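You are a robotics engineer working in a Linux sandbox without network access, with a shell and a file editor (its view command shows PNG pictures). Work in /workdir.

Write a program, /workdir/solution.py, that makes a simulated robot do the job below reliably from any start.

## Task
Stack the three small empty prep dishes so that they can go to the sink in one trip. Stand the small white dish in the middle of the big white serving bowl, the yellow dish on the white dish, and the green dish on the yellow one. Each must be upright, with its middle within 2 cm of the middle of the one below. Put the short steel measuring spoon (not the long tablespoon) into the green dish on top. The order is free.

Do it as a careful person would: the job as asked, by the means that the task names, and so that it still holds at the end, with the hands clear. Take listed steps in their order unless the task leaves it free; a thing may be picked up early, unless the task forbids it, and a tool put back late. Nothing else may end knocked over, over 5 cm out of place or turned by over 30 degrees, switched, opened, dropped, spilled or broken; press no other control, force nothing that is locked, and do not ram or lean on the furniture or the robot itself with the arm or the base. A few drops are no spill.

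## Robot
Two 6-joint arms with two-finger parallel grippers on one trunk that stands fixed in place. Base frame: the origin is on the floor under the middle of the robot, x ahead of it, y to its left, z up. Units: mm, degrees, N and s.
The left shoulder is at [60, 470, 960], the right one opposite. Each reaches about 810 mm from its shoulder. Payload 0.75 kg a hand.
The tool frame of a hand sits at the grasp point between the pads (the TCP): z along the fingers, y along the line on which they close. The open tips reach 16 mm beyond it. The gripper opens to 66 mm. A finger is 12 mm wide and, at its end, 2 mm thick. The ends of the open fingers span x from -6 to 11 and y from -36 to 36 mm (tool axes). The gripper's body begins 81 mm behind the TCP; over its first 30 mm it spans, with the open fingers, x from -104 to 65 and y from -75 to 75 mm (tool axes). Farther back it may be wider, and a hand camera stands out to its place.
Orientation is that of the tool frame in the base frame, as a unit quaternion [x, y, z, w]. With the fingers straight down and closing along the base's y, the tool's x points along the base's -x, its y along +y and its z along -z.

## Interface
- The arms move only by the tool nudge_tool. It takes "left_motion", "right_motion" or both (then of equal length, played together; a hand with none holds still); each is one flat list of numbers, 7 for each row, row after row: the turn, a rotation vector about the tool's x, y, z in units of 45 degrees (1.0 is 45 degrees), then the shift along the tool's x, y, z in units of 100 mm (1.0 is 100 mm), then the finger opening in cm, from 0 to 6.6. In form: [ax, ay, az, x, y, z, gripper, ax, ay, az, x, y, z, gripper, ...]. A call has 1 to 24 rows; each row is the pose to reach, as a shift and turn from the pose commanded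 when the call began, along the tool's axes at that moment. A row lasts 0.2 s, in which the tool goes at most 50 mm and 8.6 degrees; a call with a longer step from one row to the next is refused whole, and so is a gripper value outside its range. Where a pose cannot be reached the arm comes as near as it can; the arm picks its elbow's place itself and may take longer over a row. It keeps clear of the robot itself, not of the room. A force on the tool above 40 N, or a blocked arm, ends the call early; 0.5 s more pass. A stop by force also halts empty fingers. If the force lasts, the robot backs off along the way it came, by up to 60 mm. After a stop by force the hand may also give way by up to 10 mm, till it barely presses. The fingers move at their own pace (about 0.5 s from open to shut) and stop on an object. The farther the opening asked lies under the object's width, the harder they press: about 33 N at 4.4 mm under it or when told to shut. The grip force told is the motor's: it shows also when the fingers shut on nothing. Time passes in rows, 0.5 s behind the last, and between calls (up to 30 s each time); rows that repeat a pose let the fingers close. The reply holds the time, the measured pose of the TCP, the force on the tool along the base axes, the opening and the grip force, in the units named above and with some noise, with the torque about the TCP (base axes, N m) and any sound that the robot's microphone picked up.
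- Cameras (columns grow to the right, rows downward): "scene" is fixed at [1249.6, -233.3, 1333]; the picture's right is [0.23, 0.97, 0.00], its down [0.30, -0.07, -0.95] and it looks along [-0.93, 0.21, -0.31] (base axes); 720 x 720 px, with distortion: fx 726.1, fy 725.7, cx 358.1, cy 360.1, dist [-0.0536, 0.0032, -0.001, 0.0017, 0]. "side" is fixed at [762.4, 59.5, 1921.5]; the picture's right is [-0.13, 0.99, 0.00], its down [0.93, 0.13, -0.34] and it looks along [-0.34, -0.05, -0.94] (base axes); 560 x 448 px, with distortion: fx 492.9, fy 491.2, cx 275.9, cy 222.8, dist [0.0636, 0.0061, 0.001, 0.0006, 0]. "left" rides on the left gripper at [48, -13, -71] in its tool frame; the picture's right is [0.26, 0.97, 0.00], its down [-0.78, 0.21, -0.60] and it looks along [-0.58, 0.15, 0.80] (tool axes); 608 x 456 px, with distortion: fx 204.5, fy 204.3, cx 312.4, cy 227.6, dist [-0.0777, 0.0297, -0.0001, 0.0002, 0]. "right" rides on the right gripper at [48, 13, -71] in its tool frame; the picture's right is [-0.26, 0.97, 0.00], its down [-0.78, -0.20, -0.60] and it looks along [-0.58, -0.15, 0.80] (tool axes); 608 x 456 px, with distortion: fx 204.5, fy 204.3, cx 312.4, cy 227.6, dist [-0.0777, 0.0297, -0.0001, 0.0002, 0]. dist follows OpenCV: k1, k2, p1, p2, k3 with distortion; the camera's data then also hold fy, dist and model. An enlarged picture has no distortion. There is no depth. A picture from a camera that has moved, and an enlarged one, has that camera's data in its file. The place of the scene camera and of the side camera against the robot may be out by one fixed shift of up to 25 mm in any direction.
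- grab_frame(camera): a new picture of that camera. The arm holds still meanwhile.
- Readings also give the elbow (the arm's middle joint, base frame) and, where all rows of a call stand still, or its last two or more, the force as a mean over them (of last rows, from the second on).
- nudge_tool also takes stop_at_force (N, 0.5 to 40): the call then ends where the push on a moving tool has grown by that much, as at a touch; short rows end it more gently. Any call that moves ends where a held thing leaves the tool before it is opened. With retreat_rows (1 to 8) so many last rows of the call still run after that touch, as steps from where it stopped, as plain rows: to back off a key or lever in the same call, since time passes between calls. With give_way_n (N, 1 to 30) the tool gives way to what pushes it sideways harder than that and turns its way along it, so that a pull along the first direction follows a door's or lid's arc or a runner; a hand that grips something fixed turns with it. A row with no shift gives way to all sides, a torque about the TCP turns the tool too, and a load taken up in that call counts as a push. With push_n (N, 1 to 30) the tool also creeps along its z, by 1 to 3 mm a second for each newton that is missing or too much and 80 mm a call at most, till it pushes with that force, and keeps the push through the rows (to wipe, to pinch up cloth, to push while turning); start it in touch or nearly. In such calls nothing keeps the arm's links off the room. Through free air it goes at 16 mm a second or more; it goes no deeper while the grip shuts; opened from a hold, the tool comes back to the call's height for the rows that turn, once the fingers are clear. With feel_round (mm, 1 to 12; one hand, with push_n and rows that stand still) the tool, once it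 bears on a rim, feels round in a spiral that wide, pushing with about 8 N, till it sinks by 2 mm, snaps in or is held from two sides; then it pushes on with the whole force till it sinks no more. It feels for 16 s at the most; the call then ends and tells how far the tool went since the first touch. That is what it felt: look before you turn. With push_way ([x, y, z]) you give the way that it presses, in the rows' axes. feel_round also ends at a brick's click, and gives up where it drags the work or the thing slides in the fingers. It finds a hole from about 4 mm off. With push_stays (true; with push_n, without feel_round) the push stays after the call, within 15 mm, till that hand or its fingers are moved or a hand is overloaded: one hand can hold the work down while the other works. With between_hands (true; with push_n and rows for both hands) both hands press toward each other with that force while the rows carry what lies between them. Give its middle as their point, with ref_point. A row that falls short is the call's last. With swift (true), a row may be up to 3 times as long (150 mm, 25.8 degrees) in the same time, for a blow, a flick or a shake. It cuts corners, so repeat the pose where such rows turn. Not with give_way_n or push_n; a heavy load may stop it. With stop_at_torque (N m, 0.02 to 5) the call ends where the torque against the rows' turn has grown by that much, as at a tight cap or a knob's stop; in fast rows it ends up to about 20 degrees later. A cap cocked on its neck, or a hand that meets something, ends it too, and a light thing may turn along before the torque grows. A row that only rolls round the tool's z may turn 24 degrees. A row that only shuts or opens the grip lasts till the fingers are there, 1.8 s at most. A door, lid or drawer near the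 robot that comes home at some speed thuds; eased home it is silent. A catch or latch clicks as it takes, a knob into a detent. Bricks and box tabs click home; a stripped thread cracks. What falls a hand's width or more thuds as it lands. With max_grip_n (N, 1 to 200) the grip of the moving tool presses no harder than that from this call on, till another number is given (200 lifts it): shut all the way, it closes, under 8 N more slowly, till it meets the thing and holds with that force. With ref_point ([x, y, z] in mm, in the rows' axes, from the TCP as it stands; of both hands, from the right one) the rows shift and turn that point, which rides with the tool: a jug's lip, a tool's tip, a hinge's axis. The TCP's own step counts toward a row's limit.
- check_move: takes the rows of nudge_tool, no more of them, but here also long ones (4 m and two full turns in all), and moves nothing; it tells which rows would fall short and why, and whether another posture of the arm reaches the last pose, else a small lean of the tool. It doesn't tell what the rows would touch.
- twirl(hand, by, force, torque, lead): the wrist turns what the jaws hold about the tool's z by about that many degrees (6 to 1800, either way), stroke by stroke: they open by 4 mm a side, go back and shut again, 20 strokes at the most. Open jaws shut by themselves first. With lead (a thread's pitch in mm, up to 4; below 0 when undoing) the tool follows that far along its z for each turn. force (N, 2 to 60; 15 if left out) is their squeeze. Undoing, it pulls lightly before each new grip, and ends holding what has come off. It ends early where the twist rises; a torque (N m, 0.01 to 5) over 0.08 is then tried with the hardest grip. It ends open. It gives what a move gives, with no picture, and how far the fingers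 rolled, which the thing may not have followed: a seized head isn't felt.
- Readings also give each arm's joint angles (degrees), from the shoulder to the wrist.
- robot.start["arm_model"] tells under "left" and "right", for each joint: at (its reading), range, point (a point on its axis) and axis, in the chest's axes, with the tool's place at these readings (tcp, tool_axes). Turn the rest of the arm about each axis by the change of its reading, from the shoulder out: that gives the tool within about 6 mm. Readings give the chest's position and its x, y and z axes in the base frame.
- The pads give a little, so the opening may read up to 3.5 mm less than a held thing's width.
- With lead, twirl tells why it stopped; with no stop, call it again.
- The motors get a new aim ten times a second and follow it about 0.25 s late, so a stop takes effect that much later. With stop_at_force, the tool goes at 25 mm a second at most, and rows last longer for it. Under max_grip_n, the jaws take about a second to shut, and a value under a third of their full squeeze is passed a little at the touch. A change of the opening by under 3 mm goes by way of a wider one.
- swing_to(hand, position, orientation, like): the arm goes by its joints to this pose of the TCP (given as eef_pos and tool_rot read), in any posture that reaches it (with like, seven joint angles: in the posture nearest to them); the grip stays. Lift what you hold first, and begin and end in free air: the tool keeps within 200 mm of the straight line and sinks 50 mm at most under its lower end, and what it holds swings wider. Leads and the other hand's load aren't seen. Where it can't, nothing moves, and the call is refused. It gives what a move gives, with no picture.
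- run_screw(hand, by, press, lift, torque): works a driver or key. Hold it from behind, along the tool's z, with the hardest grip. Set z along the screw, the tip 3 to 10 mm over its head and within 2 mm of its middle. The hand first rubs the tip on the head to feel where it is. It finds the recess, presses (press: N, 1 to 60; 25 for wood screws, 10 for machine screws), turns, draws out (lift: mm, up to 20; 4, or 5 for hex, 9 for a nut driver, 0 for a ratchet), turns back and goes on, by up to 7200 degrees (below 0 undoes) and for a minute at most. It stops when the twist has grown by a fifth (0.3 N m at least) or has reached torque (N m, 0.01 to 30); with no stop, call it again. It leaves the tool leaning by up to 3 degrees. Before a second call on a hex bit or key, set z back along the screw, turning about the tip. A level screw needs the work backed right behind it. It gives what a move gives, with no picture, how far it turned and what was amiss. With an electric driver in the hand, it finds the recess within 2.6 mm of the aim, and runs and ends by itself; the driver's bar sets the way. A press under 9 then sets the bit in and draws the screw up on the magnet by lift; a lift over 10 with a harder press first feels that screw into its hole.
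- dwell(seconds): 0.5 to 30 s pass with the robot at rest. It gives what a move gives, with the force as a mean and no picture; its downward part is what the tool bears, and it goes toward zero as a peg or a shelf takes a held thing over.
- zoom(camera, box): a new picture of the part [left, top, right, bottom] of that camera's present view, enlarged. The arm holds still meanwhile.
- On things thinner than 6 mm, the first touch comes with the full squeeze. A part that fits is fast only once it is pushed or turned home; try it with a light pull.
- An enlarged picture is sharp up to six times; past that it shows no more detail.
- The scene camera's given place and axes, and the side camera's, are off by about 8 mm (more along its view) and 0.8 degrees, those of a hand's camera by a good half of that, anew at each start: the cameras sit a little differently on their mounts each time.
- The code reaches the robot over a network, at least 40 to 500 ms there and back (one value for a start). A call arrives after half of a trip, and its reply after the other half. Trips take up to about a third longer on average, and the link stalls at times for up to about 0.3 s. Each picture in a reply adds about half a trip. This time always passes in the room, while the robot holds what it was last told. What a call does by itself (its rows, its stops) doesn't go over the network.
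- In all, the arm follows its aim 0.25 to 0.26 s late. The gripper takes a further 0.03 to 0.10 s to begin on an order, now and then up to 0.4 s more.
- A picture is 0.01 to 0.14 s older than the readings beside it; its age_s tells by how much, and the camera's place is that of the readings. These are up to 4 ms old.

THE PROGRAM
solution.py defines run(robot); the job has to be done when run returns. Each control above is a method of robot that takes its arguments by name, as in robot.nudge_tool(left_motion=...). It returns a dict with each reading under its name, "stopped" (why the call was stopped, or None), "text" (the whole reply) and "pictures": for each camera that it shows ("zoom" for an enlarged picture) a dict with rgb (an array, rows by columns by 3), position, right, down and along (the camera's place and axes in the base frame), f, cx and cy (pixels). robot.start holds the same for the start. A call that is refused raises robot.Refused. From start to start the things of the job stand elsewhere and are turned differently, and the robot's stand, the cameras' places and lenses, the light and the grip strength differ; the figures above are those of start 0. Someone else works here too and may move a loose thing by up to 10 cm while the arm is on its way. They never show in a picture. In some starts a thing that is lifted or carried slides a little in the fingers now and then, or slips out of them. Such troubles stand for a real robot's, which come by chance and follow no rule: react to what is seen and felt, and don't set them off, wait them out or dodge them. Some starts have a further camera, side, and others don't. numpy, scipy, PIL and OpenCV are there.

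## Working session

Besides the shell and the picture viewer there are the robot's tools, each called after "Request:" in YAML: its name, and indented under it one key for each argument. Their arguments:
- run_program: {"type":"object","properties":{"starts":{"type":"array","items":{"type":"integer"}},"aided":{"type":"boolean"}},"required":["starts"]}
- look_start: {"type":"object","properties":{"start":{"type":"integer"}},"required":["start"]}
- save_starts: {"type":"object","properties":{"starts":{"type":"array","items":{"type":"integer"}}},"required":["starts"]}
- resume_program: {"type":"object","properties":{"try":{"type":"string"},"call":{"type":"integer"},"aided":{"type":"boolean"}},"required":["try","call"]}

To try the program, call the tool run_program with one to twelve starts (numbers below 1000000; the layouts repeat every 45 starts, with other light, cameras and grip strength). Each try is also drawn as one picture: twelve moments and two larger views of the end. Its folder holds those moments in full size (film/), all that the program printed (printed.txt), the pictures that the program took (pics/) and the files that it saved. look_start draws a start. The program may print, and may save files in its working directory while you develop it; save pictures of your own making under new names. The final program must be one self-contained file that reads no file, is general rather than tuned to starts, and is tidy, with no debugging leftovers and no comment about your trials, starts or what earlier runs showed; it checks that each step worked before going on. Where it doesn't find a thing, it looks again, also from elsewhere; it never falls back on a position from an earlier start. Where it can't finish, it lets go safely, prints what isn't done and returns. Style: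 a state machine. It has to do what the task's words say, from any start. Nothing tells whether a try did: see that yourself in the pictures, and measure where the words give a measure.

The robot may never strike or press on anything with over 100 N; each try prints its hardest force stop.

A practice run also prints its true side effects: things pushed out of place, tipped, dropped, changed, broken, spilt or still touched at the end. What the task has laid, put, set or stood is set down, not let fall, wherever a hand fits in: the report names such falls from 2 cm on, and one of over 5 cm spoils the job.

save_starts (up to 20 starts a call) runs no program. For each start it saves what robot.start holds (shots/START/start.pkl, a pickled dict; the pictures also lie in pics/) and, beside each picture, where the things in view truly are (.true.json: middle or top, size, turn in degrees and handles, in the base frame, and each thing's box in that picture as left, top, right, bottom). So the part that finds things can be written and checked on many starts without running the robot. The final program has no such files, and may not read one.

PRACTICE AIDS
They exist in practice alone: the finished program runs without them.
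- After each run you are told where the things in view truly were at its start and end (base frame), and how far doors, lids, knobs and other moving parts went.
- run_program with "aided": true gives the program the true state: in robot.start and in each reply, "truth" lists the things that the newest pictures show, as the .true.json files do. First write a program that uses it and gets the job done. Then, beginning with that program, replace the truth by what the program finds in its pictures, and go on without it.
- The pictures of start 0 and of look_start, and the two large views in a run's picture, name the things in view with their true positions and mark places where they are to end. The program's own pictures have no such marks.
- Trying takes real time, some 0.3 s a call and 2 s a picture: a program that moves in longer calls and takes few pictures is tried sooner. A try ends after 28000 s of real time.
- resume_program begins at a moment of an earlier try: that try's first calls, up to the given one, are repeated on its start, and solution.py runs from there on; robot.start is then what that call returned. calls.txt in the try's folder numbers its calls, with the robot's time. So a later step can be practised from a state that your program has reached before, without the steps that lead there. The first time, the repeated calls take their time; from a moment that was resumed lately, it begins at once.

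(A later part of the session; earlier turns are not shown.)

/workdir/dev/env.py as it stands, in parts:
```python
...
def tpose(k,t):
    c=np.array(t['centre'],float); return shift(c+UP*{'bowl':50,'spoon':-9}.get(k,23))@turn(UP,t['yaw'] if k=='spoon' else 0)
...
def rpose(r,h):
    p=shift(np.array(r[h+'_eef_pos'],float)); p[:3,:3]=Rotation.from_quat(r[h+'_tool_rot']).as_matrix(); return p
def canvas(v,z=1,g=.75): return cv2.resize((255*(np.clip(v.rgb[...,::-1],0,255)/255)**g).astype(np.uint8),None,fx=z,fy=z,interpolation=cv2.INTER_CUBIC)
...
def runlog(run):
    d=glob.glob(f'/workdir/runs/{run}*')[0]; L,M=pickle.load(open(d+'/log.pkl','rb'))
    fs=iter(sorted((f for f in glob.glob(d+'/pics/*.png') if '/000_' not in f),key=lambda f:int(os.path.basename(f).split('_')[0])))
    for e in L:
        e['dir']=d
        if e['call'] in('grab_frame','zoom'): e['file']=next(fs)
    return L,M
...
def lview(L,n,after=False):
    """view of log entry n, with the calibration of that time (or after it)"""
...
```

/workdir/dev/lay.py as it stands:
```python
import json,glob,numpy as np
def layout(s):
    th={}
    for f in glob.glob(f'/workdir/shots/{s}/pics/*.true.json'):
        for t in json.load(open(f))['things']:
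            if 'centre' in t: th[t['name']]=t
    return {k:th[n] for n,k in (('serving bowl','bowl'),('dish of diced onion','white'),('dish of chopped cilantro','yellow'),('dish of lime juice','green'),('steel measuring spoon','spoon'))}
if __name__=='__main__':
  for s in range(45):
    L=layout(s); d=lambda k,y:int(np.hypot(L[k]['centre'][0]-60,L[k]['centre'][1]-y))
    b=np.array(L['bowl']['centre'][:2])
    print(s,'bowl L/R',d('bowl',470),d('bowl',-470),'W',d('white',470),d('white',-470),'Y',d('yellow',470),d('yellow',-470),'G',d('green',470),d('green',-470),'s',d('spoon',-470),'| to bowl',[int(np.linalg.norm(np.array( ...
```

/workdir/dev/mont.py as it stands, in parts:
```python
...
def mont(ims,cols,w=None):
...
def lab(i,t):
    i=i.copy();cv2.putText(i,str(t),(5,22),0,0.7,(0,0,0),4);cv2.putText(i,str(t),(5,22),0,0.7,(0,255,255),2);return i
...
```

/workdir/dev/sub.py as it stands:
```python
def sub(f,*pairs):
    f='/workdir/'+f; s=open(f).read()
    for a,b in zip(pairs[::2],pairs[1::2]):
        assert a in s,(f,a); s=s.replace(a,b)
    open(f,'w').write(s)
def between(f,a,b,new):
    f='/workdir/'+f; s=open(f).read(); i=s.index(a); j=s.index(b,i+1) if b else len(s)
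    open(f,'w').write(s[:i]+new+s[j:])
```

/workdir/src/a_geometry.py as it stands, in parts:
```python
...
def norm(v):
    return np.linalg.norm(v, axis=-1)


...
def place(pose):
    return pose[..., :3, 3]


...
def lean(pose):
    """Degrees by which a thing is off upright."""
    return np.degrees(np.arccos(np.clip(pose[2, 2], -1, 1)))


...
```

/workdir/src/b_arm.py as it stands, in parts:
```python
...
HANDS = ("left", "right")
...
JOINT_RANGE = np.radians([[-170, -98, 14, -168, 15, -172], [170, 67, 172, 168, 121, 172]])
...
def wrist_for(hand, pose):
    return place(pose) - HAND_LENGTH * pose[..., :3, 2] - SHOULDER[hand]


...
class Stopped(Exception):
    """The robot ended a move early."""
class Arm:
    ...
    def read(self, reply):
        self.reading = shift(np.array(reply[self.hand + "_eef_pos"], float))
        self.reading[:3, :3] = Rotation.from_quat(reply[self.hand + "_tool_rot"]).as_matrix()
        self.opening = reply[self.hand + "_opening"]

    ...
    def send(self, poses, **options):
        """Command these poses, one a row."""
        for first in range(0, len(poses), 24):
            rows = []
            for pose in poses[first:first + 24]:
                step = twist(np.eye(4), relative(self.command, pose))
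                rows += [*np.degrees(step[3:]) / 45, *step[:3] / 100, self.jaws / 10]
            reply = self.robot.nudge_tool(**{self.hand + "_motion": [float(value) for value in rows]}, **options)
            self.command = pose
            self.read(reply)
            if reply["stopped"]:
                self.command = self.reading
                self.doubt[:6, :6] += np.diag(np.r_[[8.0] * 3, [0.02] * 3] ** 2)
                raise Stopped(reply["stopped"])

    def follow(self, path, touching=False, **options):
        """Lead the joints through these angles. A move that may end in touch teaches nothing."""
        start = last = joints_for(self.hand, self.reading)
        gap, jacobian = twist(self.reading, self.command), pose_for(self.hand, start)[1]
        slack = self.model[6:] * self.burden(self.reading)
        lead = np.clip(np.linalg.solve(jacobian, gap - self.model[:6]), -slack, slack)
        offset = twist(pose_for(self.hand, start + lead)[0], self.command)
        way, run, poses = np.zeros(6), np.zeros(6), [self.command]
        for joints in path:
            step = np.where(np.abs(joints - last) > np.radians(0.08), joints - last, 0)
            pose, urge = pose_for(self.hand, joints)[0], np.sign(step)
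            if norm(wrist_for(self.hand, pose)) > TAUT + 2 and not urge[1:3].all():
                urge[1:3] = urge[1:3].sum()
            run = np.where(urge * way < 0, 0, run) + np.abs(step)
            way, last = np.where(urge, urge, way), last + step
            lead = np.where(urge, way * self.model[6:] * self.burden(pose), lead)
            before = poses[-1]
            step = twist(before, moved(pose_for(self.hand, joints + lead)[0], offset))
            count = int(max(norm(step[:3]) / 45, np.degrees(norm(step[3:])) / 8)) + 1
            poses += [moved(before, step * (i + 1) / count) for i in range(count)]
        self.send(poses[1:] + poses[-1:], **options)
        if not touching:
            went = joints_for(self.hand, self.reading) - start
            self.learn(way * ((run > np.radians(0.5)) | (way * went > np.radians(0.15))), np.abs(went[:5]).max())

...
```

Request:
run_program:
  starts: [46,47,48,49,52,53,54,56,57,58,61,62]
  aided: true

```text
start 46: the program ran to its end; ended at 58 s after 37 calls; force stops 0; side effects: none; picture: runs/012_start46/film.png
truly, at the start (base frame, mm): dish of diced onion middle [313.0, 249.0, 933.0], turned 34.0 degrees; serving bowl top [454.0, -13.0, 918.0], turned 71.0 degrees; dish of chopped cilantro middle [445.0, 227.0, 933.0], turned 98.0 degrees; dish of lime juice middle [501.0, -251.0, 933.0], turned -83.0 degrees; steel measuring spoon middle [324.0, -299.0, 919.0], turned 180.0 degrees; serving bowl middle [454.0, -13.0, 960.0], turned 71.0 degrees; potato masher middle [560.0, 360.0, 940.0], turned -90.0 degrees; fork middle [640.0, 360.0, 921.0], turned -90.0 degrees
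truly, at the end (base frame, mm): dish of diced onion middle [313.0, 249.0, 933.0], turned 34.0 degrees; serving bowl top [454.0, -13.0, 918.0], turned 71.0 degrees; dish of chopped cilantro middle [445.0, 227.0, 933.0], turned 98.0 degrees; dish of lime juice middle [501.0, -251.0, 933.0], turned -83.0 degrees; steel measuring spoon middle [344.0, -252.0, 919.0], turned -165.0 degrees; serving bowl middle [454.0, -13.0, 960.0], turned 71.0 degrees; third worktop cupboard drawer middle [485.0, -140.0, 761.0], slid to 0.0 (shut 0.0, open 340.0); potato masher middle [560.0, 360.0, 940.0], turned -90.0 degrees
truly, parts that move: third worktop cupboard drawer slides from 0 (shut) to 340 (open) mm: 0 at the start, 0 to 0 on the way, 0 at the end; fourth worktop cupboard drawer slides from 0 (shut) to 340 (open) mm: 0 at the start, 0 to 0 on the way, 0 at the end

start 47: the program ran to its end; ended at 36 s after 20 calls; force stops 1, the hardest at 51 N; side effects: none; picture: runs/012_start47/film.png
truly, at the start (base frame, mm): dish of diced onion middle [512.0, 350.0, 933.0], turned -8.0 degrees; serving bowl top [440.0, 55.0, 918.0], turned 71.0 degrees; dish of chopped cilantro middle [657.0, 258.0, 933.0], turned 179.0 degrees; dish of lime juice middle [664.0, -134.0, 933.0], turned 95.0 degrees; steel measuring spoon middle [520.0, -253.0, 919.0], turned 170.0 degrees; serving bowl middle [440.0, 55.0, 960.0], turned 71.0 degrees
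truly, at the end (base frame, mm): dish of diced onion middle [512.0, 350.0, 933.0], turned -8.0 degrees; serving bowl top [440.0, 55.0, 918.0], turned 71.0 degrees; dish of chopped cilantro middle [657.0, 258.0, 933.0], turned 179.0 degrees; dish of lime juice middle [664.0, -134.0, 933.0], turned 95.0 degrees; steel measuring spoon middle [520.0, -253.0, 919.0], turned 170.0 degrees; black phone middle [678.0, -304.0, 914.0], turned -85.0 degrees; scored avocado cube middle [797.0, -130.0, 956.0], turned 103.0 degrees; scored avocado cube middle [830.0, -341.0, 948.0], turned -177.0 degrees; scored avocado cube middle [838.0, -224.0, 956.0], turned 97.0 degrees; scored avocado cube middle [811.0, -148.0, 960.0], turned 103.0 degrees; scored avocado cube middle [792.0, -109.0, 953.0], turned 103.0 degrees; scored avocado cube middle [831.0, -362.0, 952.0], turned -177.0 degrees; scored avocado cube middle [841.0, -198.0, 953.0], turned 97.0 degrees; scored avocado cube middle [820.0, -128.0, 952.0], turned 103.0 degrees; scored avocado cube middle [840.0, -173.0, 950.0], turned 97.0 degrees; scored avocado cube middle [852.0, -340.0, 947.0], turned -177.0 degrees
truly, parts that move: fourth worktop cupboard drawer slides from 0 (shut) to 340 (open) mm: 0 at the start, 0 to 0 on the way, 0 at the end
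(self.leg(start, goal, pace) for start, goal in zip((self.pose,) + goals, goals)), []), touching)
    ~~~~~~~~~~~^^^^^^^^^^^^^^^^^^^^^^^^^^^^^^^^^^^^^^^^^^^^^^^^^^^^^^^^^^^^^^^^^^^^^^^^^^^^^^^^^^^^^^^^^^^^^^^^^^^^^^
  File "solution.py", line 1348, in g
    p0=a.pose; f(path,touching,**o); moves.append(dict(n=spy.n,h=a.hand,state=spy.state,touch=touching,p0=p0,want=pose_for(a.hand,path[-1])[0],pose=a.pose,cmd=a.command,model=a.model.copy(),path=np.array(path)))
               ~^^^^^^^^^^^^^^^^^^^
  File "solution.py", line 248, in follow
    self.send(poses[1:] + poses[-1:], **options)
    ~~~~~~~~~^^^^^^^^^^^^^^^^^^^^^^^^^^^^^^^^^^^
  File "solution.py", line 226, in send
    raise Stopped(reply["stopped"])
<run_path>.Stopped: stopped in row 11 (right hand): the force on the tool passed its limit at 51 N (the readings are from after the stop); the commanded pose is now the measured one

start 48: the program ran to its end; ended at 67 s after 39 calls; force stops 0; side effects: none; picture: runs/012_start48/film.png
truly, at the start (base frame, mm): dish of diced onion middle [363.0, 265.0, 933.0], turned 37.0 degrees; serving bowl top [408.0, 45.0, 918.0], turned -2.0 degrees; dish of chopped cilantro middle [573.0, 262.0, 933.0], turned 33.0 degrees; dish of lime juice middle [634.0, -167.0, 933.0], turned -174.0 degrees; steel measuring spoon middle [434.0, -254.0, 919.0], turned 153.0 degrees; serving bowl middle [408.0, 45.0, 960.0], turned -2.0 degrees
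truly, at the end (base frame, mm): dish of diced onion middle [363.0, 265.0, 933.0], turned 37.0 degrees; serving bowl top [408.0, 45.0, 918.0], turned -2.0 degrees; dish of chopped cilantro middle [573.0, 262.0, 933.0], turned 33.0 degrees; dish of lime juice middle [634.0, -167.0, 933.0], turned -174.0 degrees; steel measuring spoon middle [429.0, -263.0, 920.0], turned 154.0 degrees; serving bowl middle [408.0, 45.0, 960.0], turned -2.0 degrees; black phone middle [728.0, -404.0, 914.0], turned -85.0 degrees; third worktop cupboard drawer middle [535.0, -40.0, 761.0], slid to 0.0 (shut 0.0, open 340.0)
truly, parts that move: fourth worktop cupboard drawer slides from 0 (shut) to 340 (open) mm: 0 at the start, 0 to 0 on the way, 0 at the end; third worktop cupboard drawer slides from 0 (shut) to 340 (open) mm: 0 at the start, 0 to 0 on the way, 0 at the end

start 49: the program ran to its end; ended at 51 s after 25 calls; force stops 1, the hardest at 40 N; side effects: measuring spoon is still touched; picture: runs/012_start49/film.png
truly, at the start (base frame, mm): dish of diced onion middle [386.0, 323.0, 933.0], turned -9.0 degrees; serving bowl top [410.0, 54.0, 918.0], turned -90.0 degrees; dish of chopped cilantro middle [650.0, 265.0, 933.0], turned -135.0 degrees; dish of lime juice middle [487.0, -160.0, 933.0], turned -78.0 degrees; steel measuring spoon middle [314.0, -230.0, 919.0], turned 158.0 degrees; serving bowl middle [410.0, 54.0, 960.0], turned -90.0 degrees
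truly, at the end (base frame, mm): dish of diced onion middle [386.0, 323.0, 933.0], turned -9.0 degrees; serving bowl top [410.0, 54.0, 918.0], turned -90.0 degrees; dish of chopped cilantro middle [650.0, 265.0, 933.0], turned -135.0 degrees; dish of lime juice middle [487.0, -160.0, 933.0], turned -78.0 degrees; steel measuring spoon middle [310.0, -227.0, 919.0], turned 157.0 degrees; fourth worktop cupboard drawer middle [485.0, -320.0, 761.0], slid to 0.0 (shut 0.0, open 340.0); serving bowl middle [410.0, 54.0, 960.0], turned -90.0 degrees; black phone middle [678.0, -204.0, 914.0], turned -85.0 degrees; potato masher middle [560.0, 474.0, 940.0], turned -90.0 degrees
truly, parts that move: fourth worktop cupboard drawer slides from 0 (shut) to 340 (open) mm: 0 at the start, 0 to 0 on the way, 0 at the end
((self.leg(start, goal, pace) for start, goal in zip((self.pose,) + goals, goals)), []), touching)
    ~~~~~~~~~~~^^^^^^^^^^^^^^^^^^^^^^^^^^^^^^^^^^^^^^^^^^^^^^^^^^^^^^^^^^^^^^^^^^^^^^^^^^^^^^^^^^^^^^^^^^^^^^^^^^^^^^
  File "solution.py", line 1348, in g
    p0=a.pose; f(path,touching,**o); moves.append(dict(n=spy.n,h=a.hand,state=spy.state,touch=touching,p0=p0,want=pose_for(a.hand,path[-1])[0],pose=a.pose,cmd=a.command,model=a.model.copy(),path=np.array(path)))
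               ~^^^^^^^^^^^^^^^^^^^
  File "solution.py", line 248, in follow
    self.send(poses[1:] + poses[-1:], **options)
    ~~~~~~~~~^^^^^^^^^^^^^^^^^^^^^^^^^^^^^^^^^^^
  File "solution.py", line 226, in send
    raise Stopped(reply["stopped"])
<run_path>.Stopped: stopped in row 7 (right hand): the force on the tool passed its limit at 40 N (the readings are from after the stop); the commanded pose is now the measured one

start 52: the program ran to its end; ended at 69 s after 34 calls; force stops 0; side effects: none; picture: runs/012_start52/film.png
truly, at the start (base frame, mm): dish of diced onion middle [585.0, 335.0, 933.0], turned -61.0 degrees; serving bowl top [591.0, -24.0, 918.0], turned 177.0 degrees; dish of chopped cilantro middle [619.0, 195.0, 933.0], turned -68.0 degrees; dish of lime juice middle [724.0, -255.0, 933.0], turned -109.0 degrees; steel measuring spoon middle [600.0, -349.0, 919.0], turned -100.0 degrees; kitchen scale tare button middle [464.0, 875.0, 929.0], slid to -0.0 (shut 0.0, open 2.0); serving bowl middle [591.0, -24.0, 960.0], turned 177.0 degrees
truly, at the end (base frame, mm): dish of diced onion middle [585.0, 335.0, 933.0], turned -61.0 degrees; serving bowl top [591.0, -24.0, 918.0], turned 177.0 degrees; dish of chopped cilantro middle [619.0, 195.0, 933.0], turned -68.0 degrees; dish of lime juice middle [724.0, -255.0, 933.0], turned -109.0 degrees; steel measuring spoon middle [505.0, -298.0, 920.0], turned -133.0 degrees; serving bowl middle [591.0, -24.0, 960.0], turned 177.0 degrees; black phone middle [828.0, -454.0, 914.0], turned -85.0 degrees; fourth worktop cupboard drawer middle [635.0, -570.0, 761.0], slid to 0.0 (shut 0.0, open 340.0); third worktop cupboard drawer middle [635.0, -90.0,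 761.0], slid to 0.0 (shut 0.0, open 340.0)
truly, parts that move: kitchen scale tare button slides from 0 (shut) to 2 (open) mm: -0 at the start, -0 to -0 on the way, -0 at the end; fourth worktop cupboard drawer slides from 0 (shut) to 340 (open) mm: 0 at the start, 0 to 0 on the way, 0 at the end; third worktop cupboard drawer slides from 0 (shut) to 340 (open) mm: 0 at the start, 0 to 0 on the way, 0 at the end

start 53: the program ran to its end; ended at 57 s after 33 calls; force stops 0; side effects: none; picture: runs/012_start53/film.png
truly, at the start (base frame, mm): dish of diced onion middle [370.0, 272.0, 933.0], turned 159.0 degrees; serving bowl top [400.0, -17.0, 918.0], turned 172.0 degrees; dish of chopped cilantro middle [613.0, 189.0, 933.0], turned 169.0 degrees; dish of lime juice middle [629.0, -266.0, 933.0], turned -1.0 degrees; steel measuring spoon middle [317.0, -309.0, 919.0], turned -126.0 degrees; serving bowl middle [400.0, -17.0, 960.0], turned 172.0 degrees
truly, at the end (base frame, mm): dish of diced onion middle [370.0, 272.0, 933.0], turned 159.0 degrees; serving bowl top [400.0, -17.0, 918.0], turned 172.0 degrees; dish of chopped cilantro middle [613.0, 189.0, 933.0], turned 169.0 degrees; dish of lime juice middle [629.0, -266.0, 933.0], turned -1.0 degrees; steel measuring spoon middle [329.0, -324.0, 920.0], turned -137.0 degrees; serving bowl middle [400.0, -17.0, 960.0], turned 172.0 degrees; third worktop cupboard drawer middle [485.0, -140.0, 761.0], slid to 0.0 (shut 0.0, open 340.0)
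truly, parts that move: third worktop cupboard drawer slides from 0 (shut) to 340 (open) mm: 0 at the start, 0 to 0 on the way, 0 at the end

start 54: the program ran to its end; ended at 67 s after 42 calls; force stops 0; side effects: none; picture: runs/012_start54/film.png
truly, at the start (base frame, mm): dish of diced onion middle [456.0, 314.0, 933.0], turned 18.0 degrees; serving bowl top [519.0, -1.0, 918.0], turned 177.0 degrees; dish of chopped cilantro middle [597.0, 218.0, 933.0], turned -115.0 degrees; dish of lime juice middle [658.0, -295.0, 933.0], turned 15.0 degrees; steel measuring spoon middle [448.0, -309.0, 919.0], turned -82.0 degrees; serving bowl middle [519.0, -1.0, 960.0], turned 177.0 degrees
truly, at the end (base frame, mm): dish of diced onion middle [456.0, 314.0, 933.0], turned 18.0 degrees; serving bowl top [519.0, -1.0, 918.0], turned 177.0 degrees; dish of chopped cilantro middle [597.0, 218.0, 933.0], turned -115.0 degrees; dish of lime juice middle [658.0, -295.0, 933.0], turned 15.0 degrees; steel measuring spoon middle [438.0, -310.0, 920.0], turned -83.0 degrees; serving bowl middle [519.0, -1.0, 960.0], turned 177.0 degrees; black phone middle [728.0, -454.0, 914.0], turned -85.0 degrees; third worktop cupboard drawer middle [535.0, -90.0, 761.0], slid to 0.0 (shut 0.0, open 340.0)
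truly, parts that move: fourth worktop cupboard drawer slides from 0 (shut) to 340 (open) mm: 0 at the start, 0 to 0 on the way, 0 at the end; third worktop cupboard drawer slides from 0 (shut) to 340 (open) mm: 0 at the start, 0 to 0 on the way, 0 at the end

start 56: the program ran to its end; ended at 54 s after 31 calls; force stops 0; side effects: none; picture: runs/012_start56/film.png
truly, at the start (base frame, mm): dish of diced onion middle [428.0, 473.0, 933.0], turned 18.0 degrees; serving bowl top [383.0, 158.0, 918.0], turned -75.0 degrees; dish of chopped cilantro middle [629.0, 251.0, 933.0], turned -180.0 degrees; dish of lime juice middle [597.0, -7.0, 933.0], turned -85.0 degrees; steel measuring spoon middle [415.0, -144.0, 919.0], turned -102.0 degrees; serving bowl middle [383.0, 158.0, 960.0], turned -75.0 degrees; potato masher middle [560.0, 558.0, 940.0], turned -90.0 degrees
truly, at the end (base frame, mm): dish of diced onion middle [428.0, 473.0, 933.0], turned 18.0 degrees; serving bowl top [383.0, 158.0, 918.0], turned -75.0 degrees; dish of chopped cilantro middle [629.0, 251.0, 933.0], turned -180.0 degrees; dish of lime juice middle [597.0, -7.0, 933.0], turned -85.0 degrees; steel measuring spoon middle [443.0, -136.0, 919.0], turned -125.0 degrees; black phone middle [678.0, -204.0, 914.0], turned -85.0 degrees; serving bowl middle [383.0, 158.0, 960.0], turned -75.0 degrees; potato masher middle [560.0, 558.0, 940.0], turned -90.0 degrees

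start 57: the program ran to its end; ended at 51 s after 32 calls; force stops 0; side effects: none; picture: runs/012_start57/film.png
truly, at the start (base frame, mm): dish of diced onion middle [505.0, 353.0, 933.0], turned -13.0 degrees; serving bowl top [417.0, 117.0, 918.0], turned -93.0 degrees; dish of chopped cilantro middle [706.0, 319.0, 933.0], turned -167.0 degrees; dish of lime juice middle [646.0, -104.0, 933.0], turned 7.0 degrees; steel measuring spoon middle [460.0, -235.0, 919.0], turned -115.0 degrees; serving bowl middle [417.0, 117.0, 960.0], turned -93.0 degrees
truly, at the end (base frame, mm): dish of diced onion middle [505.0, 353.0, 933.0], turned -13.0 degrees; serving bowl top [417.0, 117.0, 918.0], turned -93.0 degrees; dish of chopped cilantro middle [706.0, 319.0, 933.0], turned -167.0 degrees; dish of lime juice middle [646.0, -104.0, 933.0], turned 7.0 degrees; steel measuring spoon middle [454.0, -152.0, 919.0], turned -70.0 degrees; serving bowl middle [417.0, 117.0, 960.0], turned -93.0 degrees
truly, parts that move: fourth worktop cupboard drawer slides from 0 (shut) to 340 (open) mm: 0 at the start, 0 to 0 on the way, 0 at the end; third worktop cupboard drawer slides from 0 (shut) to 340 (open) mm: 0 at the start, 0 to 0 on the way, 0 at the end

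start 58: the program ran to its end; ended at 58 s after 33 calls; force stops 0; side effects: none; picture: runs/012_start58/film.png
truly, at the start (base frame, mm): dish of diced onion middle [315.0, 273.0, 933.0], turned 78.0 degrees; serving bowl top [382.0, 58.0, 918.0], turned 92.0 degrees; dish of chopped cilantro middle [591.0, 186.0, 933.0], turned -97.0 degrees; dish of lime juice middle [627.0, -55.0, 933.0], turned -153.0 degrees; steel measuring spoon middle [387.0, -180.0, 919.0], turned 28.0 degrees; serving bowl middle [382.0, 58.0, 960.0], turned 92.0 degrees
truly, at the end (base frame, mm): dish of diced onion middle [315.0, 273.0, 933.0], turned 78.0 degrees; serving bowl top [382.0, 58.0, 918.0], turned 92.0 degrees; dish of chopped cilantro middle [591.0, 186.0, 933.0], turned -97.0 degrees; dish of lime juice middle [627.0, -55.0, 933.0], turned -153.0 degrees; steel measuring spoon middle [393.0, -196.0, 919.0], turned 32.0 degrees; serving bowl middle [382.0, 58.0, 960.0], turned 92.0 degrees; black phone middle [678.0, -304.0, 914.0], turned -85.0 degrees; potato masher middle [560.0, 475.0, 940.0], turned -90.0 degrees

start 61: the program ran to its end; ended at 52 s after 31 calls; force stops 0; side effects: none; picture: runs/012_start61/film.png
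truly, at the start (base frame, mm): dish of diced onion middle [383.0, 366.0, 933.0], turned 115.0 degrees; serving bowl top [382.0, 105.0, 918.0], turned 18.0 degrees; dish of chopped cilantro middle [658.0, 238.0, 933.0], turned 60.0 degrees; dish of lime juice middle [586.0, -161.0, 933.0], turned 76.0 degrees; steel measuring spoon middle [376.0, -257.0, 919.0], turned -96.0 degrees; serving bowl middle [382.0, 105.0, 960.0], turned 18.0 degrees; potato masher middle [560.0, 460.0, 940.0], turned -90.0 degrees
truly, at the end (base frame, mm): dish of diced onion middle [383.0, 366.0, 933.0], turned 115.0 degrees; serving bowl top [382.0, 105.0, 918.0], turned 18.0 degrees; dish of chopped cilantro middle [658.0, 238.0, 933.0], turned 60.0 degrees; dish of lime juice middle [586.0, -161.0, 933.0], turned 76.0 degrees; steel measuring spoon middle [454.0, -260.0, 920.0], turned -95.0 degrees; black phone middle [678.0, -304.0, 914.0], turned -85.0 degrees; serving bowl middle [382.0, 105.0, 960.0], turned 18.0 degrees; potato masher middle [560.0, 460.0, 940.0], turned -90.0 degrees

start 62: the program ran to its end; ended at 30 s after 17 calls; force stops 1, the hardest at 40 N; side effects: none; picture: runs/012_start62/film.png
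truly, at the start (base frame, mm): dish of diced onion middle [305.0, 316.0, 933.0], turned -120.0 degrees; serving bowl top [410.0, 30.0, 918.0], turned -90.0 degrees; dish of chopped cilantro middle [623.0, 208.0, 933.0], turned 51.0 degrees; dish of lime juice middle [566.0, -232.0, 933.0], turned -90.0 degrees; steel measuring spoon middle [409.0, -300.0, 919.0], turned 144.0 degrees; serving bowl middle [410.0, 30.0, 960.0], turned -90.0 degrees; potato masher middle [560.0, 450.0, 940.0], turned -90.0 degrees
truly, at the end (base frame, mm): dish of diced onion middle [305.0, 316.0, 933.0], turned -120.0 degrees; serving bowl top [410.0, 30.0, 918.0], turned -90.0 degrees; dish of chopped cilantro middle [623.0, 208.0, 933.0], turned 51.0 degrees; dish of lime juice middle [566.0, -232.0, 933.0], turned -90.0 degrees; steel measuring spoon middle [409.0, -300.0, 919.0], turned 144.0 degrees; black phone middle [678.0, -204.0, 914.0], turned -85.0 degrees; potato masher middle [560.0, 450.0, 940.0], turned -90.0 degrees; serving bowl middle [410.0, 30.0, 960.0], turned -90.0 degrees
truly, parts that move: fourth worktop cupboard drawer slides from 0 (shut) to 340 (open) mm: 0 at the start, 0 to 0 on the way, 0 at the end
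(self.leg(start, goal, pace) for start, goal in zip((self.pose,) + goals, goals)), []), touching)
    ~~~~~~~~~~~^^^^^^^^^^^^^^^^^^^^^^^^^^^^^^^^^^^^^^^^^^^^^^^^^^^^^^^^^^^^^^^^^^^^^^^^^^^^^^^^^^^^^^^^^^^^^^^^^^^^^^
  File "solution.py", line 1348, in g
    p0=a.pose; f(path,touching,**o); moves.append(dict(n=spy.n,h=a.hand,state=spy.state,touch=touching,p0=p0,want=pose_for(a.hand,path[-1])[0],pose=a.pose,cmd=a.command,model=a.model.copy(),path=np.array(path)))
               ~^^^^^^^^^^^^^^^^^^^
  File "solution.py", line 248, in follow
    self.send(poses[1:] + poses[-1:], **options)
    ~~~~~~~~~^^^^^^^^^^^^^^^^^^^^^^^^^^^^^^^^^^^
  File "solution.py", line 226, in send
    raise Stopped(reply["stopped"])
<run_path>.Stopped: stopped in row 17 (right hand): the force on the tool passed its limit at 40 N (the readings are from after the stop); the commanded pose is now the measured one
```

```bash
cd /workdir; cat > /tmp/v.py <<'E'
exec(open('/workdir/dev/env.py').read())
for run in ('012_start47','012_start49','012_start62'):
    L,M=runlog(run); print(run)
    for e in L[-6:]:
        r=e['r']
        if 'right_eef_pos' in r:
            P=rpose(r,'right'); print(e['n'],e['state'],len(e['kw']['right_motion'])//7,place(P),'tilt%.0f'%(180-lean(P)),'d%.0f'%norm(wrist_for('right',P)),r['right_contact_force'],r['right_opening'],r['right_joint angles'],e['mis']['right'][2:5]*[1,57,57],(r['stopped'] or '')[:30])
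    print(np.array(L[-1]['kw']['right_motion']).reshape(-1,7)[:,:6].T*np.array([45,45,45,100,100,100])[:,None])
E
python /tmp/v.py; grep -h -e open -e dropped runs/012_*/out.txt | cut -c1-150 | sed "s/{'name': 'steel measuring spoon', //; s/'size'.*'yaw'/yaw/"
```

```text
012_start47
16 APPROACH 19 [ 388.4 -386.2  985.1] tilt2 d406 [2.2, -0.1, 6.3] 30.0 [13.1, -2.1, 0.0, 107.1, 2.2, 75.0, 22.3] [ 1.9 -0.4 -0.1] 
17 APPROACH 16 [ 552.3 -343.8  932.7] tilt1 d539 [-20.2, -6.1, -4.5] 30.0 [14.3, 33.4, 0.0, 65.3, 0.1, 82.2, 24.4] [ 1.9 -0.4 -0.1] 
18 APPROACH 11 [ 583.2 -272.8  987.1] tilt1 d605 [-11.7, -4.3, -2.4] 30.0 [20.6, 54.5, 0.0, 15.7, 0.3, 110.3, 30.5] [ 1.9 -0.4 -0.1] 
19 APPROACH 24 [ 584.  -271.4  984.3] tilt1 d605 [1.1, -0.6, -0.8] 30.0 [20.6, 56.9, 0.0, 11.5, 0.3, 112.3, 30.6] [ 1.9 -0.4 -0.1] 
20 APPROACH 16 [ 590.2 -269.2  927.3] tilt2 d583 [-0.2, 0.1, 0.2] 28.3 [20.6, 46.5, 0.0, 42.8, 0.4, 88.3, 29.3] [ 1.9 -0.4 -0.1] stopped in row 11 (right hand)
[[ -0.   -0.   -0.   -0.   -0.   -0.   -0.    0.2   0.2   0.2   0.2   0.2   0.2   0.2   0.2   0.2]
 [  0.    0.    0.    0.    0.    0.    0.   -0.1  -0.1  -0.1  -0.1  -0.1  -0.1  -0.1  -0.1  -0.1]
 [  0.   -0.2  -0.2  -0.2  -0.1  -0.1  -0.1  -0.1  -0.1  -0.1  -0.1  -0.1  -0.1  -0.1  -0.1  -0.1]
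 [ -2.8  -5.2  -7.1  -8.5  -9.5 -10.  -10.   -9.5  -8.6  -7.1  -5.2  -2.9  -0.    3.2   7.    7. ]
 [  0.4   0.8   1.2   1.5   1.8   2.1   2.3   1.7   1.9   2.    2.2   2.3   2.3   2.3   2.4   2.4]
 [ 11.7  23.4  35.2  47.1  59.1  71.1  83.   95.  107.  118.9 130.7 142.4 154.  165.5 176.9 176.9]]
012_start49
21 APPROACH 7 [ 299.4 -193.9  987.4] tilt1 d433 [10.8, 10.7, 3.7] 29.9 [49.1, 3.2, 0.0, 100.1, 0.0, 77.5, 71.5] [ 0.3 -0.2  0.2] 
22 APPROACH 6 [ 281.7 -235.1  972.7] tilt1 d385 [9.3, 10.4, 3.5] 29.9 [46.7, -4.5, 0.0, 112.3, 0.0, 71.8, 68.5] [ 0.3 -0.2  0.2] 
23 APPROACH 5 [ 327.8 -262.2  962. ] tilt2 d387 [-0.2, 0.9, 5.4] 29.9 [37.5, -2.2, 0.0, 111.8, 0.6, 68.0, 59.1] [ 0.3 -0.2  0.2] 
25 APPROACH 7 [ 334.3 -252.3  939.8] tilt2 d391 [-4.2, -3.6, -0.9] 29.9 [39.2, 2.3, 0.0, 110.8, -1.4, 66.2, 63.1] [ 0.3 -0.2  0.2] stopped in row 7 (right hand):
[[  0.5   1.    1.6   2.1   5.5   5.5   5.5]
 [  0.1   0.3   0.5   0.7   2.6   2.6   2.6]
 [ -0.3  -0.2  -0.1  -0.1  -0.1  -0.1  -0.1]
 [ -2.8  -6.2  -9.6 -13.   19.   21.6  21.6]
 [  5.1   8.4  11.7  15.    4.9   4.2   4.2]
 [  5.3  10.6  15.9  21.4  39.5  44.8  44.8]]
012_start62
12 LOCATE 24 [ 252.3 -128.9 1205. ] tilt0 d592 [9.8, 20.2, 16.0] 66.0 [60.7, 17.9, 0.0, 35.7, -0.1, 126.1, 60.5] [0.7 0.7 0. ] 
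13 LOCATE 7 [ 227.2 -173.  1182.6] tilt4 d541 [7.8, 14.7, 12.5] 66.0 [62.9, 0.9, 0.0, 64.8, -4.2, 113.4, 55.2] [0.7 0.7 0. ] 
16 APPROACH 22 [ 237.  -394.   986.9] tilt3 d304 [10.3, 4.5, 4.0] 30.0 [23.3, -28.3, 0.0, 131.0, 0.0, 80.2, 59.3] [0.7 0.7 0. ] 
17 APPROACH 18 [ 386.8 -415.   927. ] tilt0 d371 [4.6, 1.1, -1.5] 31.2 [9.3, 0.6, 0.0, 115.6, 0.4, 63.9, 45.2] [0.7 0.7 0. ] stopped in row 17 (right hand)
[[  -0.5   -0.6   -0.7   -0.7   -0.8   -0.9   -1.1   -1.2   -1.3   -1.    -1.1   -1.2   -1.3   -1.4   -1.5   -1.6   -1.7   -1.7]
 [  -0.4   -0.5   -0.6   -0.9   -1.    -1.1   -1.2   -1.3   -1.4   -1.3   -1.4   -1.5   -1.6   -1.7   -1.8   -1.9   -2.    -2. ]
 [  -0.2   -0.2   -0.2   -0.3   -0.3   -0.3   -0.3   -0.3   -0.3   -0.3   -0.3   -0.3   -0.3   -0.3   -0.3   -0.3   -0.3   -0.3]
 [ -12.4  -22.3  -32.1  -42.3  -52.1  -61.9  -71.8  -81.6  -91.4  -99.7 -109.5 -119.4 -129.2 -139.  -148.7 -158.4 -168.1 -168.1]
 [   7.1   12.1   17.2   21.4   26.5   31.6   36.6   41.7   46.8   51.2   56.2   61.3   66.4   71.4   76.5   81.5   86.6   86.6]
 [   3.1    7.3   11.5   15.8   20.    24.3   28.5   32.7   37.    40.4   44.6   48.9   53.1   57.3   61.7   66.2   70.7   70.7]]
29 open 0.8 'centre': [332.0, -242.0, 957.0], yaw: -174.0, 'tilt': 94, 'foot_top_z': 
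37 dropped 'centre': [344.0, -252.0, 919.0], yaw: -165.0, 'tilt': 0, 'foot_top_z': [9
31 open 0.0 'centre': [429.0, -263.0, 920.0], yaw: 154.0, 'tilt': 51, 'foot_top_z': [
39 dropped 'centre': [429.0, -263.0, 920.0], yaw: 154.0, 'tilt': 51, 'foot_top_z': [9
25 open 7.9 'centre': [505.0, -319.0, 944.0], yaw: -110.0, 'tilt': 3, 'foot_top_z': [
34 dropped 'centre': [505.0, -298.0, 920.0], yaw: -133.0, 'tilt': 51, 'foot_top_z': [
25 open 7.8 'centre': [317.0, -310.0, 946.0], yaw: -127.0, 'tilt': 0, 'foot_top_z': [
33 dropped 'centre': [329.0, -324.0, 920.0], yaw: -137.0, 'tilt': 51, 'foot_top_z': [
32 open 0.0 'centre': [438.0, -310.0, 920.0], yaw: -83.0, 'tilt': 51, 'foot_top_z': [
42 dropped 'centre': [438.0, -310.0, 920.0], yaw: -83.0, 'tilt': 51, 'foot_top_z': [9
23 open 7.4 'centre': [414.0, -141.0, 948.0], yaw: -101.0, 'tilt': 4, 'foot_top_z': [
31 dropped 'centre': [443.0, -136.0, 919.0], yaw: -125.0, 'tilt': 0, 'foot_top_z': [9
23 open 8.5 'centre': [459.0, -234.0, 950.0], yaw: -113.0, 'tilt': 1, 'foot_top_z': [
32 dropped 'centre': [454.0, -152.0, 919.0], yaw: -70.0, 'tilt': 0, 'foot_top_z': [91
24 open 9.1 'centre': [388.0, -181.0, 947.0], yaw: 29.0, 'tilt': 1, 'foot_top_z': [93
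33 dropped 'centre': [393.0, -196.0, 919.0], yaw: 32.0, 'tilt': 0, 'foot_top_z': [910
23 open 8.4 'centre': [375.0, -257.0, 948.0], yaw: -95.0, 'tilt': 11, 'foot_top_z': [
31 dropped 'centre': [454.0, -260.0, 920.0], yaw: -95.0, 'tilt': 51, 'foot_top_z': [9
```

```bash
cd /workdir; cat > /tmp/v.py <<'E'
exec(open('/workdir/dev/env.py').read())
for run in ('012_start62','012_start47'):
    L,M=runlog(run); print(run)
    for m in M:
        if m['h']=='right':
            print(m['n'],m['state'],len(m['path']),'want',place(m['want']),'got',place(m['pose']),'cmd',place(m['cmd']),'off',m['model'][:3],np.degrees(m['model'][3:]),np.degrees(m['path'][-1]))
E
python /tmp/v.py | cut -c1-230
```

```text
012_start62
7 SURVEY 25 want [ 290. -290. 1250.] got [ 255.  -123.9 1200.2] cmd [ 288.  -293.2 1251.7] off [  37.6 -158.1   32.5] [ -0.5 -13.6  14.9   0.1   2.5   0.4   0.1   0.2   0.1] [ 42.8 -10.7  64.6  -7.5 112.6  24.1]
13 LOCATE 29 want [ 368.  -319.9 1079.3] got [ 227.2 -173.  1183.3] cmd [ 400.4 -485.7 1127.9] off [ 175.5 -304.8  -64.9] [  2.  -24.8  35.2   0.1   2.5   0.5   0.1   0.2   0.1] [ 26.4 -12.8 101.6  -0.7  76.5   0.4]
16 APPROACH 21 want [ 433.7 -317.9 1045.3] got [ 237.  -394.   987.6] cmd [ 609.9 -624.8  969.7] off [ 372.6 -231.   -12. ] [  2.9 -27.3  35.2   0.1   2.    0.3   0.1   0.3   0.1] [22.4  8.6 81.9 -0.6 89.7 58.5]
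012_start47
7 SURVEY 24 want [ 290. -290. 1250.] got [ 259.4 -119.7 1196.8] cmd [ 288.  -293.2 1251.7] off [  33.6 -161.6   33.9] [ -0.7 -13.7  14.9   0.1   2.5   0.4   0.1   0.2   0.1] [ 42.8 -10.7  64.6  -7.5 112.6  24.1]
13 LOCATE 31 want [ 478.8 -272.4 1078.1] got [ 271.2 -224.8 1147.4] cmd [ 512.8 -438.8 1105.3] off [ 238.1 -216.6  -32.1] [  3.7 -21.5  31.1   0.1   2.1   0.3   0.1   0.2   0.1] [25.1 10.2 74.8  0.4 79.9 -0.1]
16 APPROACH 18 want [ 501.4 -279.2 1044.1] got [ 388.4 -386.2  987. ] cmd [ 742.  -495.3  996.5] off [ 352.8 -109.2   15.2] [  1.3 -21.   30.8   0.1   1.1   0.1   0.1   0.2   0.1] [23.2 25.4 57.1  0.4 97.3 33.3]
17 APPROACH 15 want [ 515.8 -261.4  999.1] got [ 552.3 -343.8  934.6] cmd [ 868.5 -370.1 1007.3] off [316.1 -27.3  74.1] [  1.4 -20.9  30.8   0.1   0.2   0.3   0.1   0.3   0.1] [24.4 29.8 58.6  0.4 91.5 34.4]
18 APPROACH 10 want [ 515.8 -261.4  999.1] got [ 583.2 -272.8  989. ] cmd [ 831.2 -287.2 1076.5] off [249.  -15.6  83.2] [  1.9 -20.9  30.8   0.1   0.5   0.3   0.1   0.3   0.1] [24.4 29.8 58.6  0.4 91.5 34.4]
```

```bash
cd /workdir; cat > /tmp/v.py <<'E'
exec(open('/workdir/dev/env.py').read())
L,M=runlog('012_start62')
for e in L[:8]:
    r=e['r']; print(e['n'],e['call'],r.get('time_s'),r.get('left_eef_pos'),r.get('right_eef_pos'),r.get('right_joint angles'),[l for l in r['text'].split('\n') if not l.startswith(('left_','right_','chest','time','right j','left j'))][:3] if e['call']=='nudge_tool' else '')
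print(np.array(L[5]['kw']['right_motion']).reshape(-1,7)[:,:6].T*np.array([45,45,45,100,100,100])[:,None])
for f in sorted(glob.glob('runs/012_*')):
    L,M=runlog(f[5:]); m=[m for m in M if m['h']=='right'][0]; print(f[-2:],m['n'],place(m['pose']),end=' ')
E
python /tmp/v.py | cut -c1-420
```

```text
1 nudge_tool 3.1 [289.0, 293.5, 1251.0] [277.4, -86.6, 1160.8] [60.5, 27.2, 0.0, 30.5, -0.1, 123.2, 60.4] []
2 grab_frame None None None None 
3 zoom None None None None 
4 zoom None None None None 
5 nudge_tool 10.7 [268.7, 439.4, 1241.4] [277.2, -86.4, 1160.7] [60.5, 27.1, 0.0, 30.5, -0.1, 123.1, 60.4] []
6 nudge_tool 12.0 [268.5, 439.4, 1241.3] [255.1, -123.7, 1200.2] [60.7, 18.8, 0.0, 35.5, -0.1, 125.4, 60.5] ['right hand out of reach, approached as far as the arm can: row 3 (row 3: joint 5 at its end (1 is at the shoulder); short by 12.0 mm and 0.0 degrees)']
7 nudge_tool 13.2 [268.4, 439.5, 1241.2] [255.0, -123.9, 1200.2] [60.7, 18.7, 0.0, 35.5, -0.1, 125.4, 60.5] []
8 grab_frame None None None None 
[[  -1.1   -1.1   -1.1   -1.    -1.    -1.    -1.    -1.     1.     1.     1.     1.     1.     1.    -0.7   -1.2   -2.    -2.8   -3.3   -3.5   -3.4   -3.2   -2.9   -2.8]
 [  -0.6   -0.6   -0.6   -0.6   -0.6   -0.6   -0.6   -0.6    0.6    0.6    0.6    0.6    0.6    0.6   -0.7   -1.7   -3.2   -5.3   -7.7  -10.2  -12.5  -14.3  -15.5  -15.9]
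 [   0.     0.     0.     0.     0.     0.     0.     0.    -0.    -0.    -0.    -0.    -0.    -0.    -0.3   -1.4   -3.1   -5.2   -7.6   -9.8  -11.8  -13.4  -14.4  -14.7]
 [  10.3   18.8   27.5   36.6   45.9   55.6   65.5   75.6   60.8   52.6   45.1   38.4   32.6   27.7   27.7   22.1   14.2    5.8   -1.4   -6.6   -9.3  -10.3  -10.3  -10.2]
 [ -18.2  -33.2  -48.7  -64.7  -81.2  -98.2 -115.8 -133.7 -107.6  -93.   -79.8  -68.   -57.6  -48.8  -58.2  -68.2  -84.2 -105.  -128.7 -152.9 -175.  -192.5 -203.8 -207.7]
 [ -26.5  -42.2  -57.1  -71.4  -85.   -98.  -110.3 -121.7  -93.   -75.   -55.6  -35.   -13.3    9.2   -4.8  -11.8  -22.4  -35.3  -49.1  -62.1  -73.2  -81.5  -86.7  -88.4]]
46 7 [ 259.3 -118.8 1196.2] 47 7 [ 259.4 -119.7 1196.8] 48 6 [ 245.5 -149.1 1214.3] 49 7 [ 260.8 -116.6 1193.4] 52 7 [ 290.1 -291.5 1250.2] 53 8 [ 290.2 -291.5 1247.5] 54 7 [ 264.2 -120.6 1193.7] 56 6 [ 290.  -288.  1247.7] 57 6 [ 289.8 -287.6 1247.5] 58 6 [ 290.7 -287.5 1248.5] 61 6 [ 290.7 -287.  1248.1] 62 7 [ 255.  -123.9 1200.2] 
```

```bash
cd /workdir; cat > /tmp/e.py <<'E'
exec(open('/workdir/dev/sub.py').read())
sub('src/b_arm.py',
'''            if reply["stopped"]:
''','''            if reply["stopped"] or "out of reach" in reply["text"] or norm(place(pose) - place(self.reading)) > 70:
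''','''raise Stopped(reply["stopped"])''','''raise Stopped(reply["stopped"] or "the arm fell short")''',
'''        for joints in path:
''','''        for joints in np.clip(path, *JOINT_RANGE):
''')
E
python /tmp/e.py; cat > dev/spdata.py <<'E'
def spoon_views(pattern='01[012]_*'):
    """(label, view, true pose, kind) of all pictures taken for the spoon with empty fingers"""
    out=[]
    for f in sorted(glob.glob('/workdir/runs/'+pattern)):
        run=os.path.basename(f)
        if run.startswith('010'): continue
        L,M=runlog(run)
        for e in L:
            if 'file' in e and e['kw']['camera'] in HANDS and not e['holding'] and (e['state'] in('SURVEY','FALSE') or (e['name']=='spoon' and e['state'] in('LOCATE','APPROACH','DROPPED'))):
                t=e['T'].get('spoon') or next(x['T']['spoon'] for x in L if 'spoon' in x['T'])
                v=lview(L,e['n']); v.arm=None
                out.append((f"{run[9:]}.{e['n']}{e['kw']['camera'][0]}",v,tpose('spoon',t),e['state'][:3]+e['call'][0],t['tilt']))
    return out
E
cat > /tmp/v.py <<'E'
exec(open('/workdir/dev/env.py').read()); exec(open('dev/spdata.py').read())
D=spoon_views(); print(len(D)); a=[];b=[]
for l,v,T,k,tilt in D:
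    if k=='FALz': a.append(lab(cv2.resize(canvas(v),(215,170)),l))
    if k=='DROz' or (k=='APPg' and l[:2] in('52','53','56','57','58','61') and len(b)%3): b.append(lab(cv2.resize(canvas(v),(215,170)),f'{l} {tilt}'))
print([v.rgb.shape for l,v,T,k,tilt in D if k[-1]=='z'][:5])
cv2.imwrite('/tmp/a.png',mont(a[:21]+b[:21],7))
E
python /tmp/v.py
```

```text
187
[(454, 608, 3), (454, 608, 3), (454, 608, 3), (454, 608, 3), (454, 608, 3)]
```

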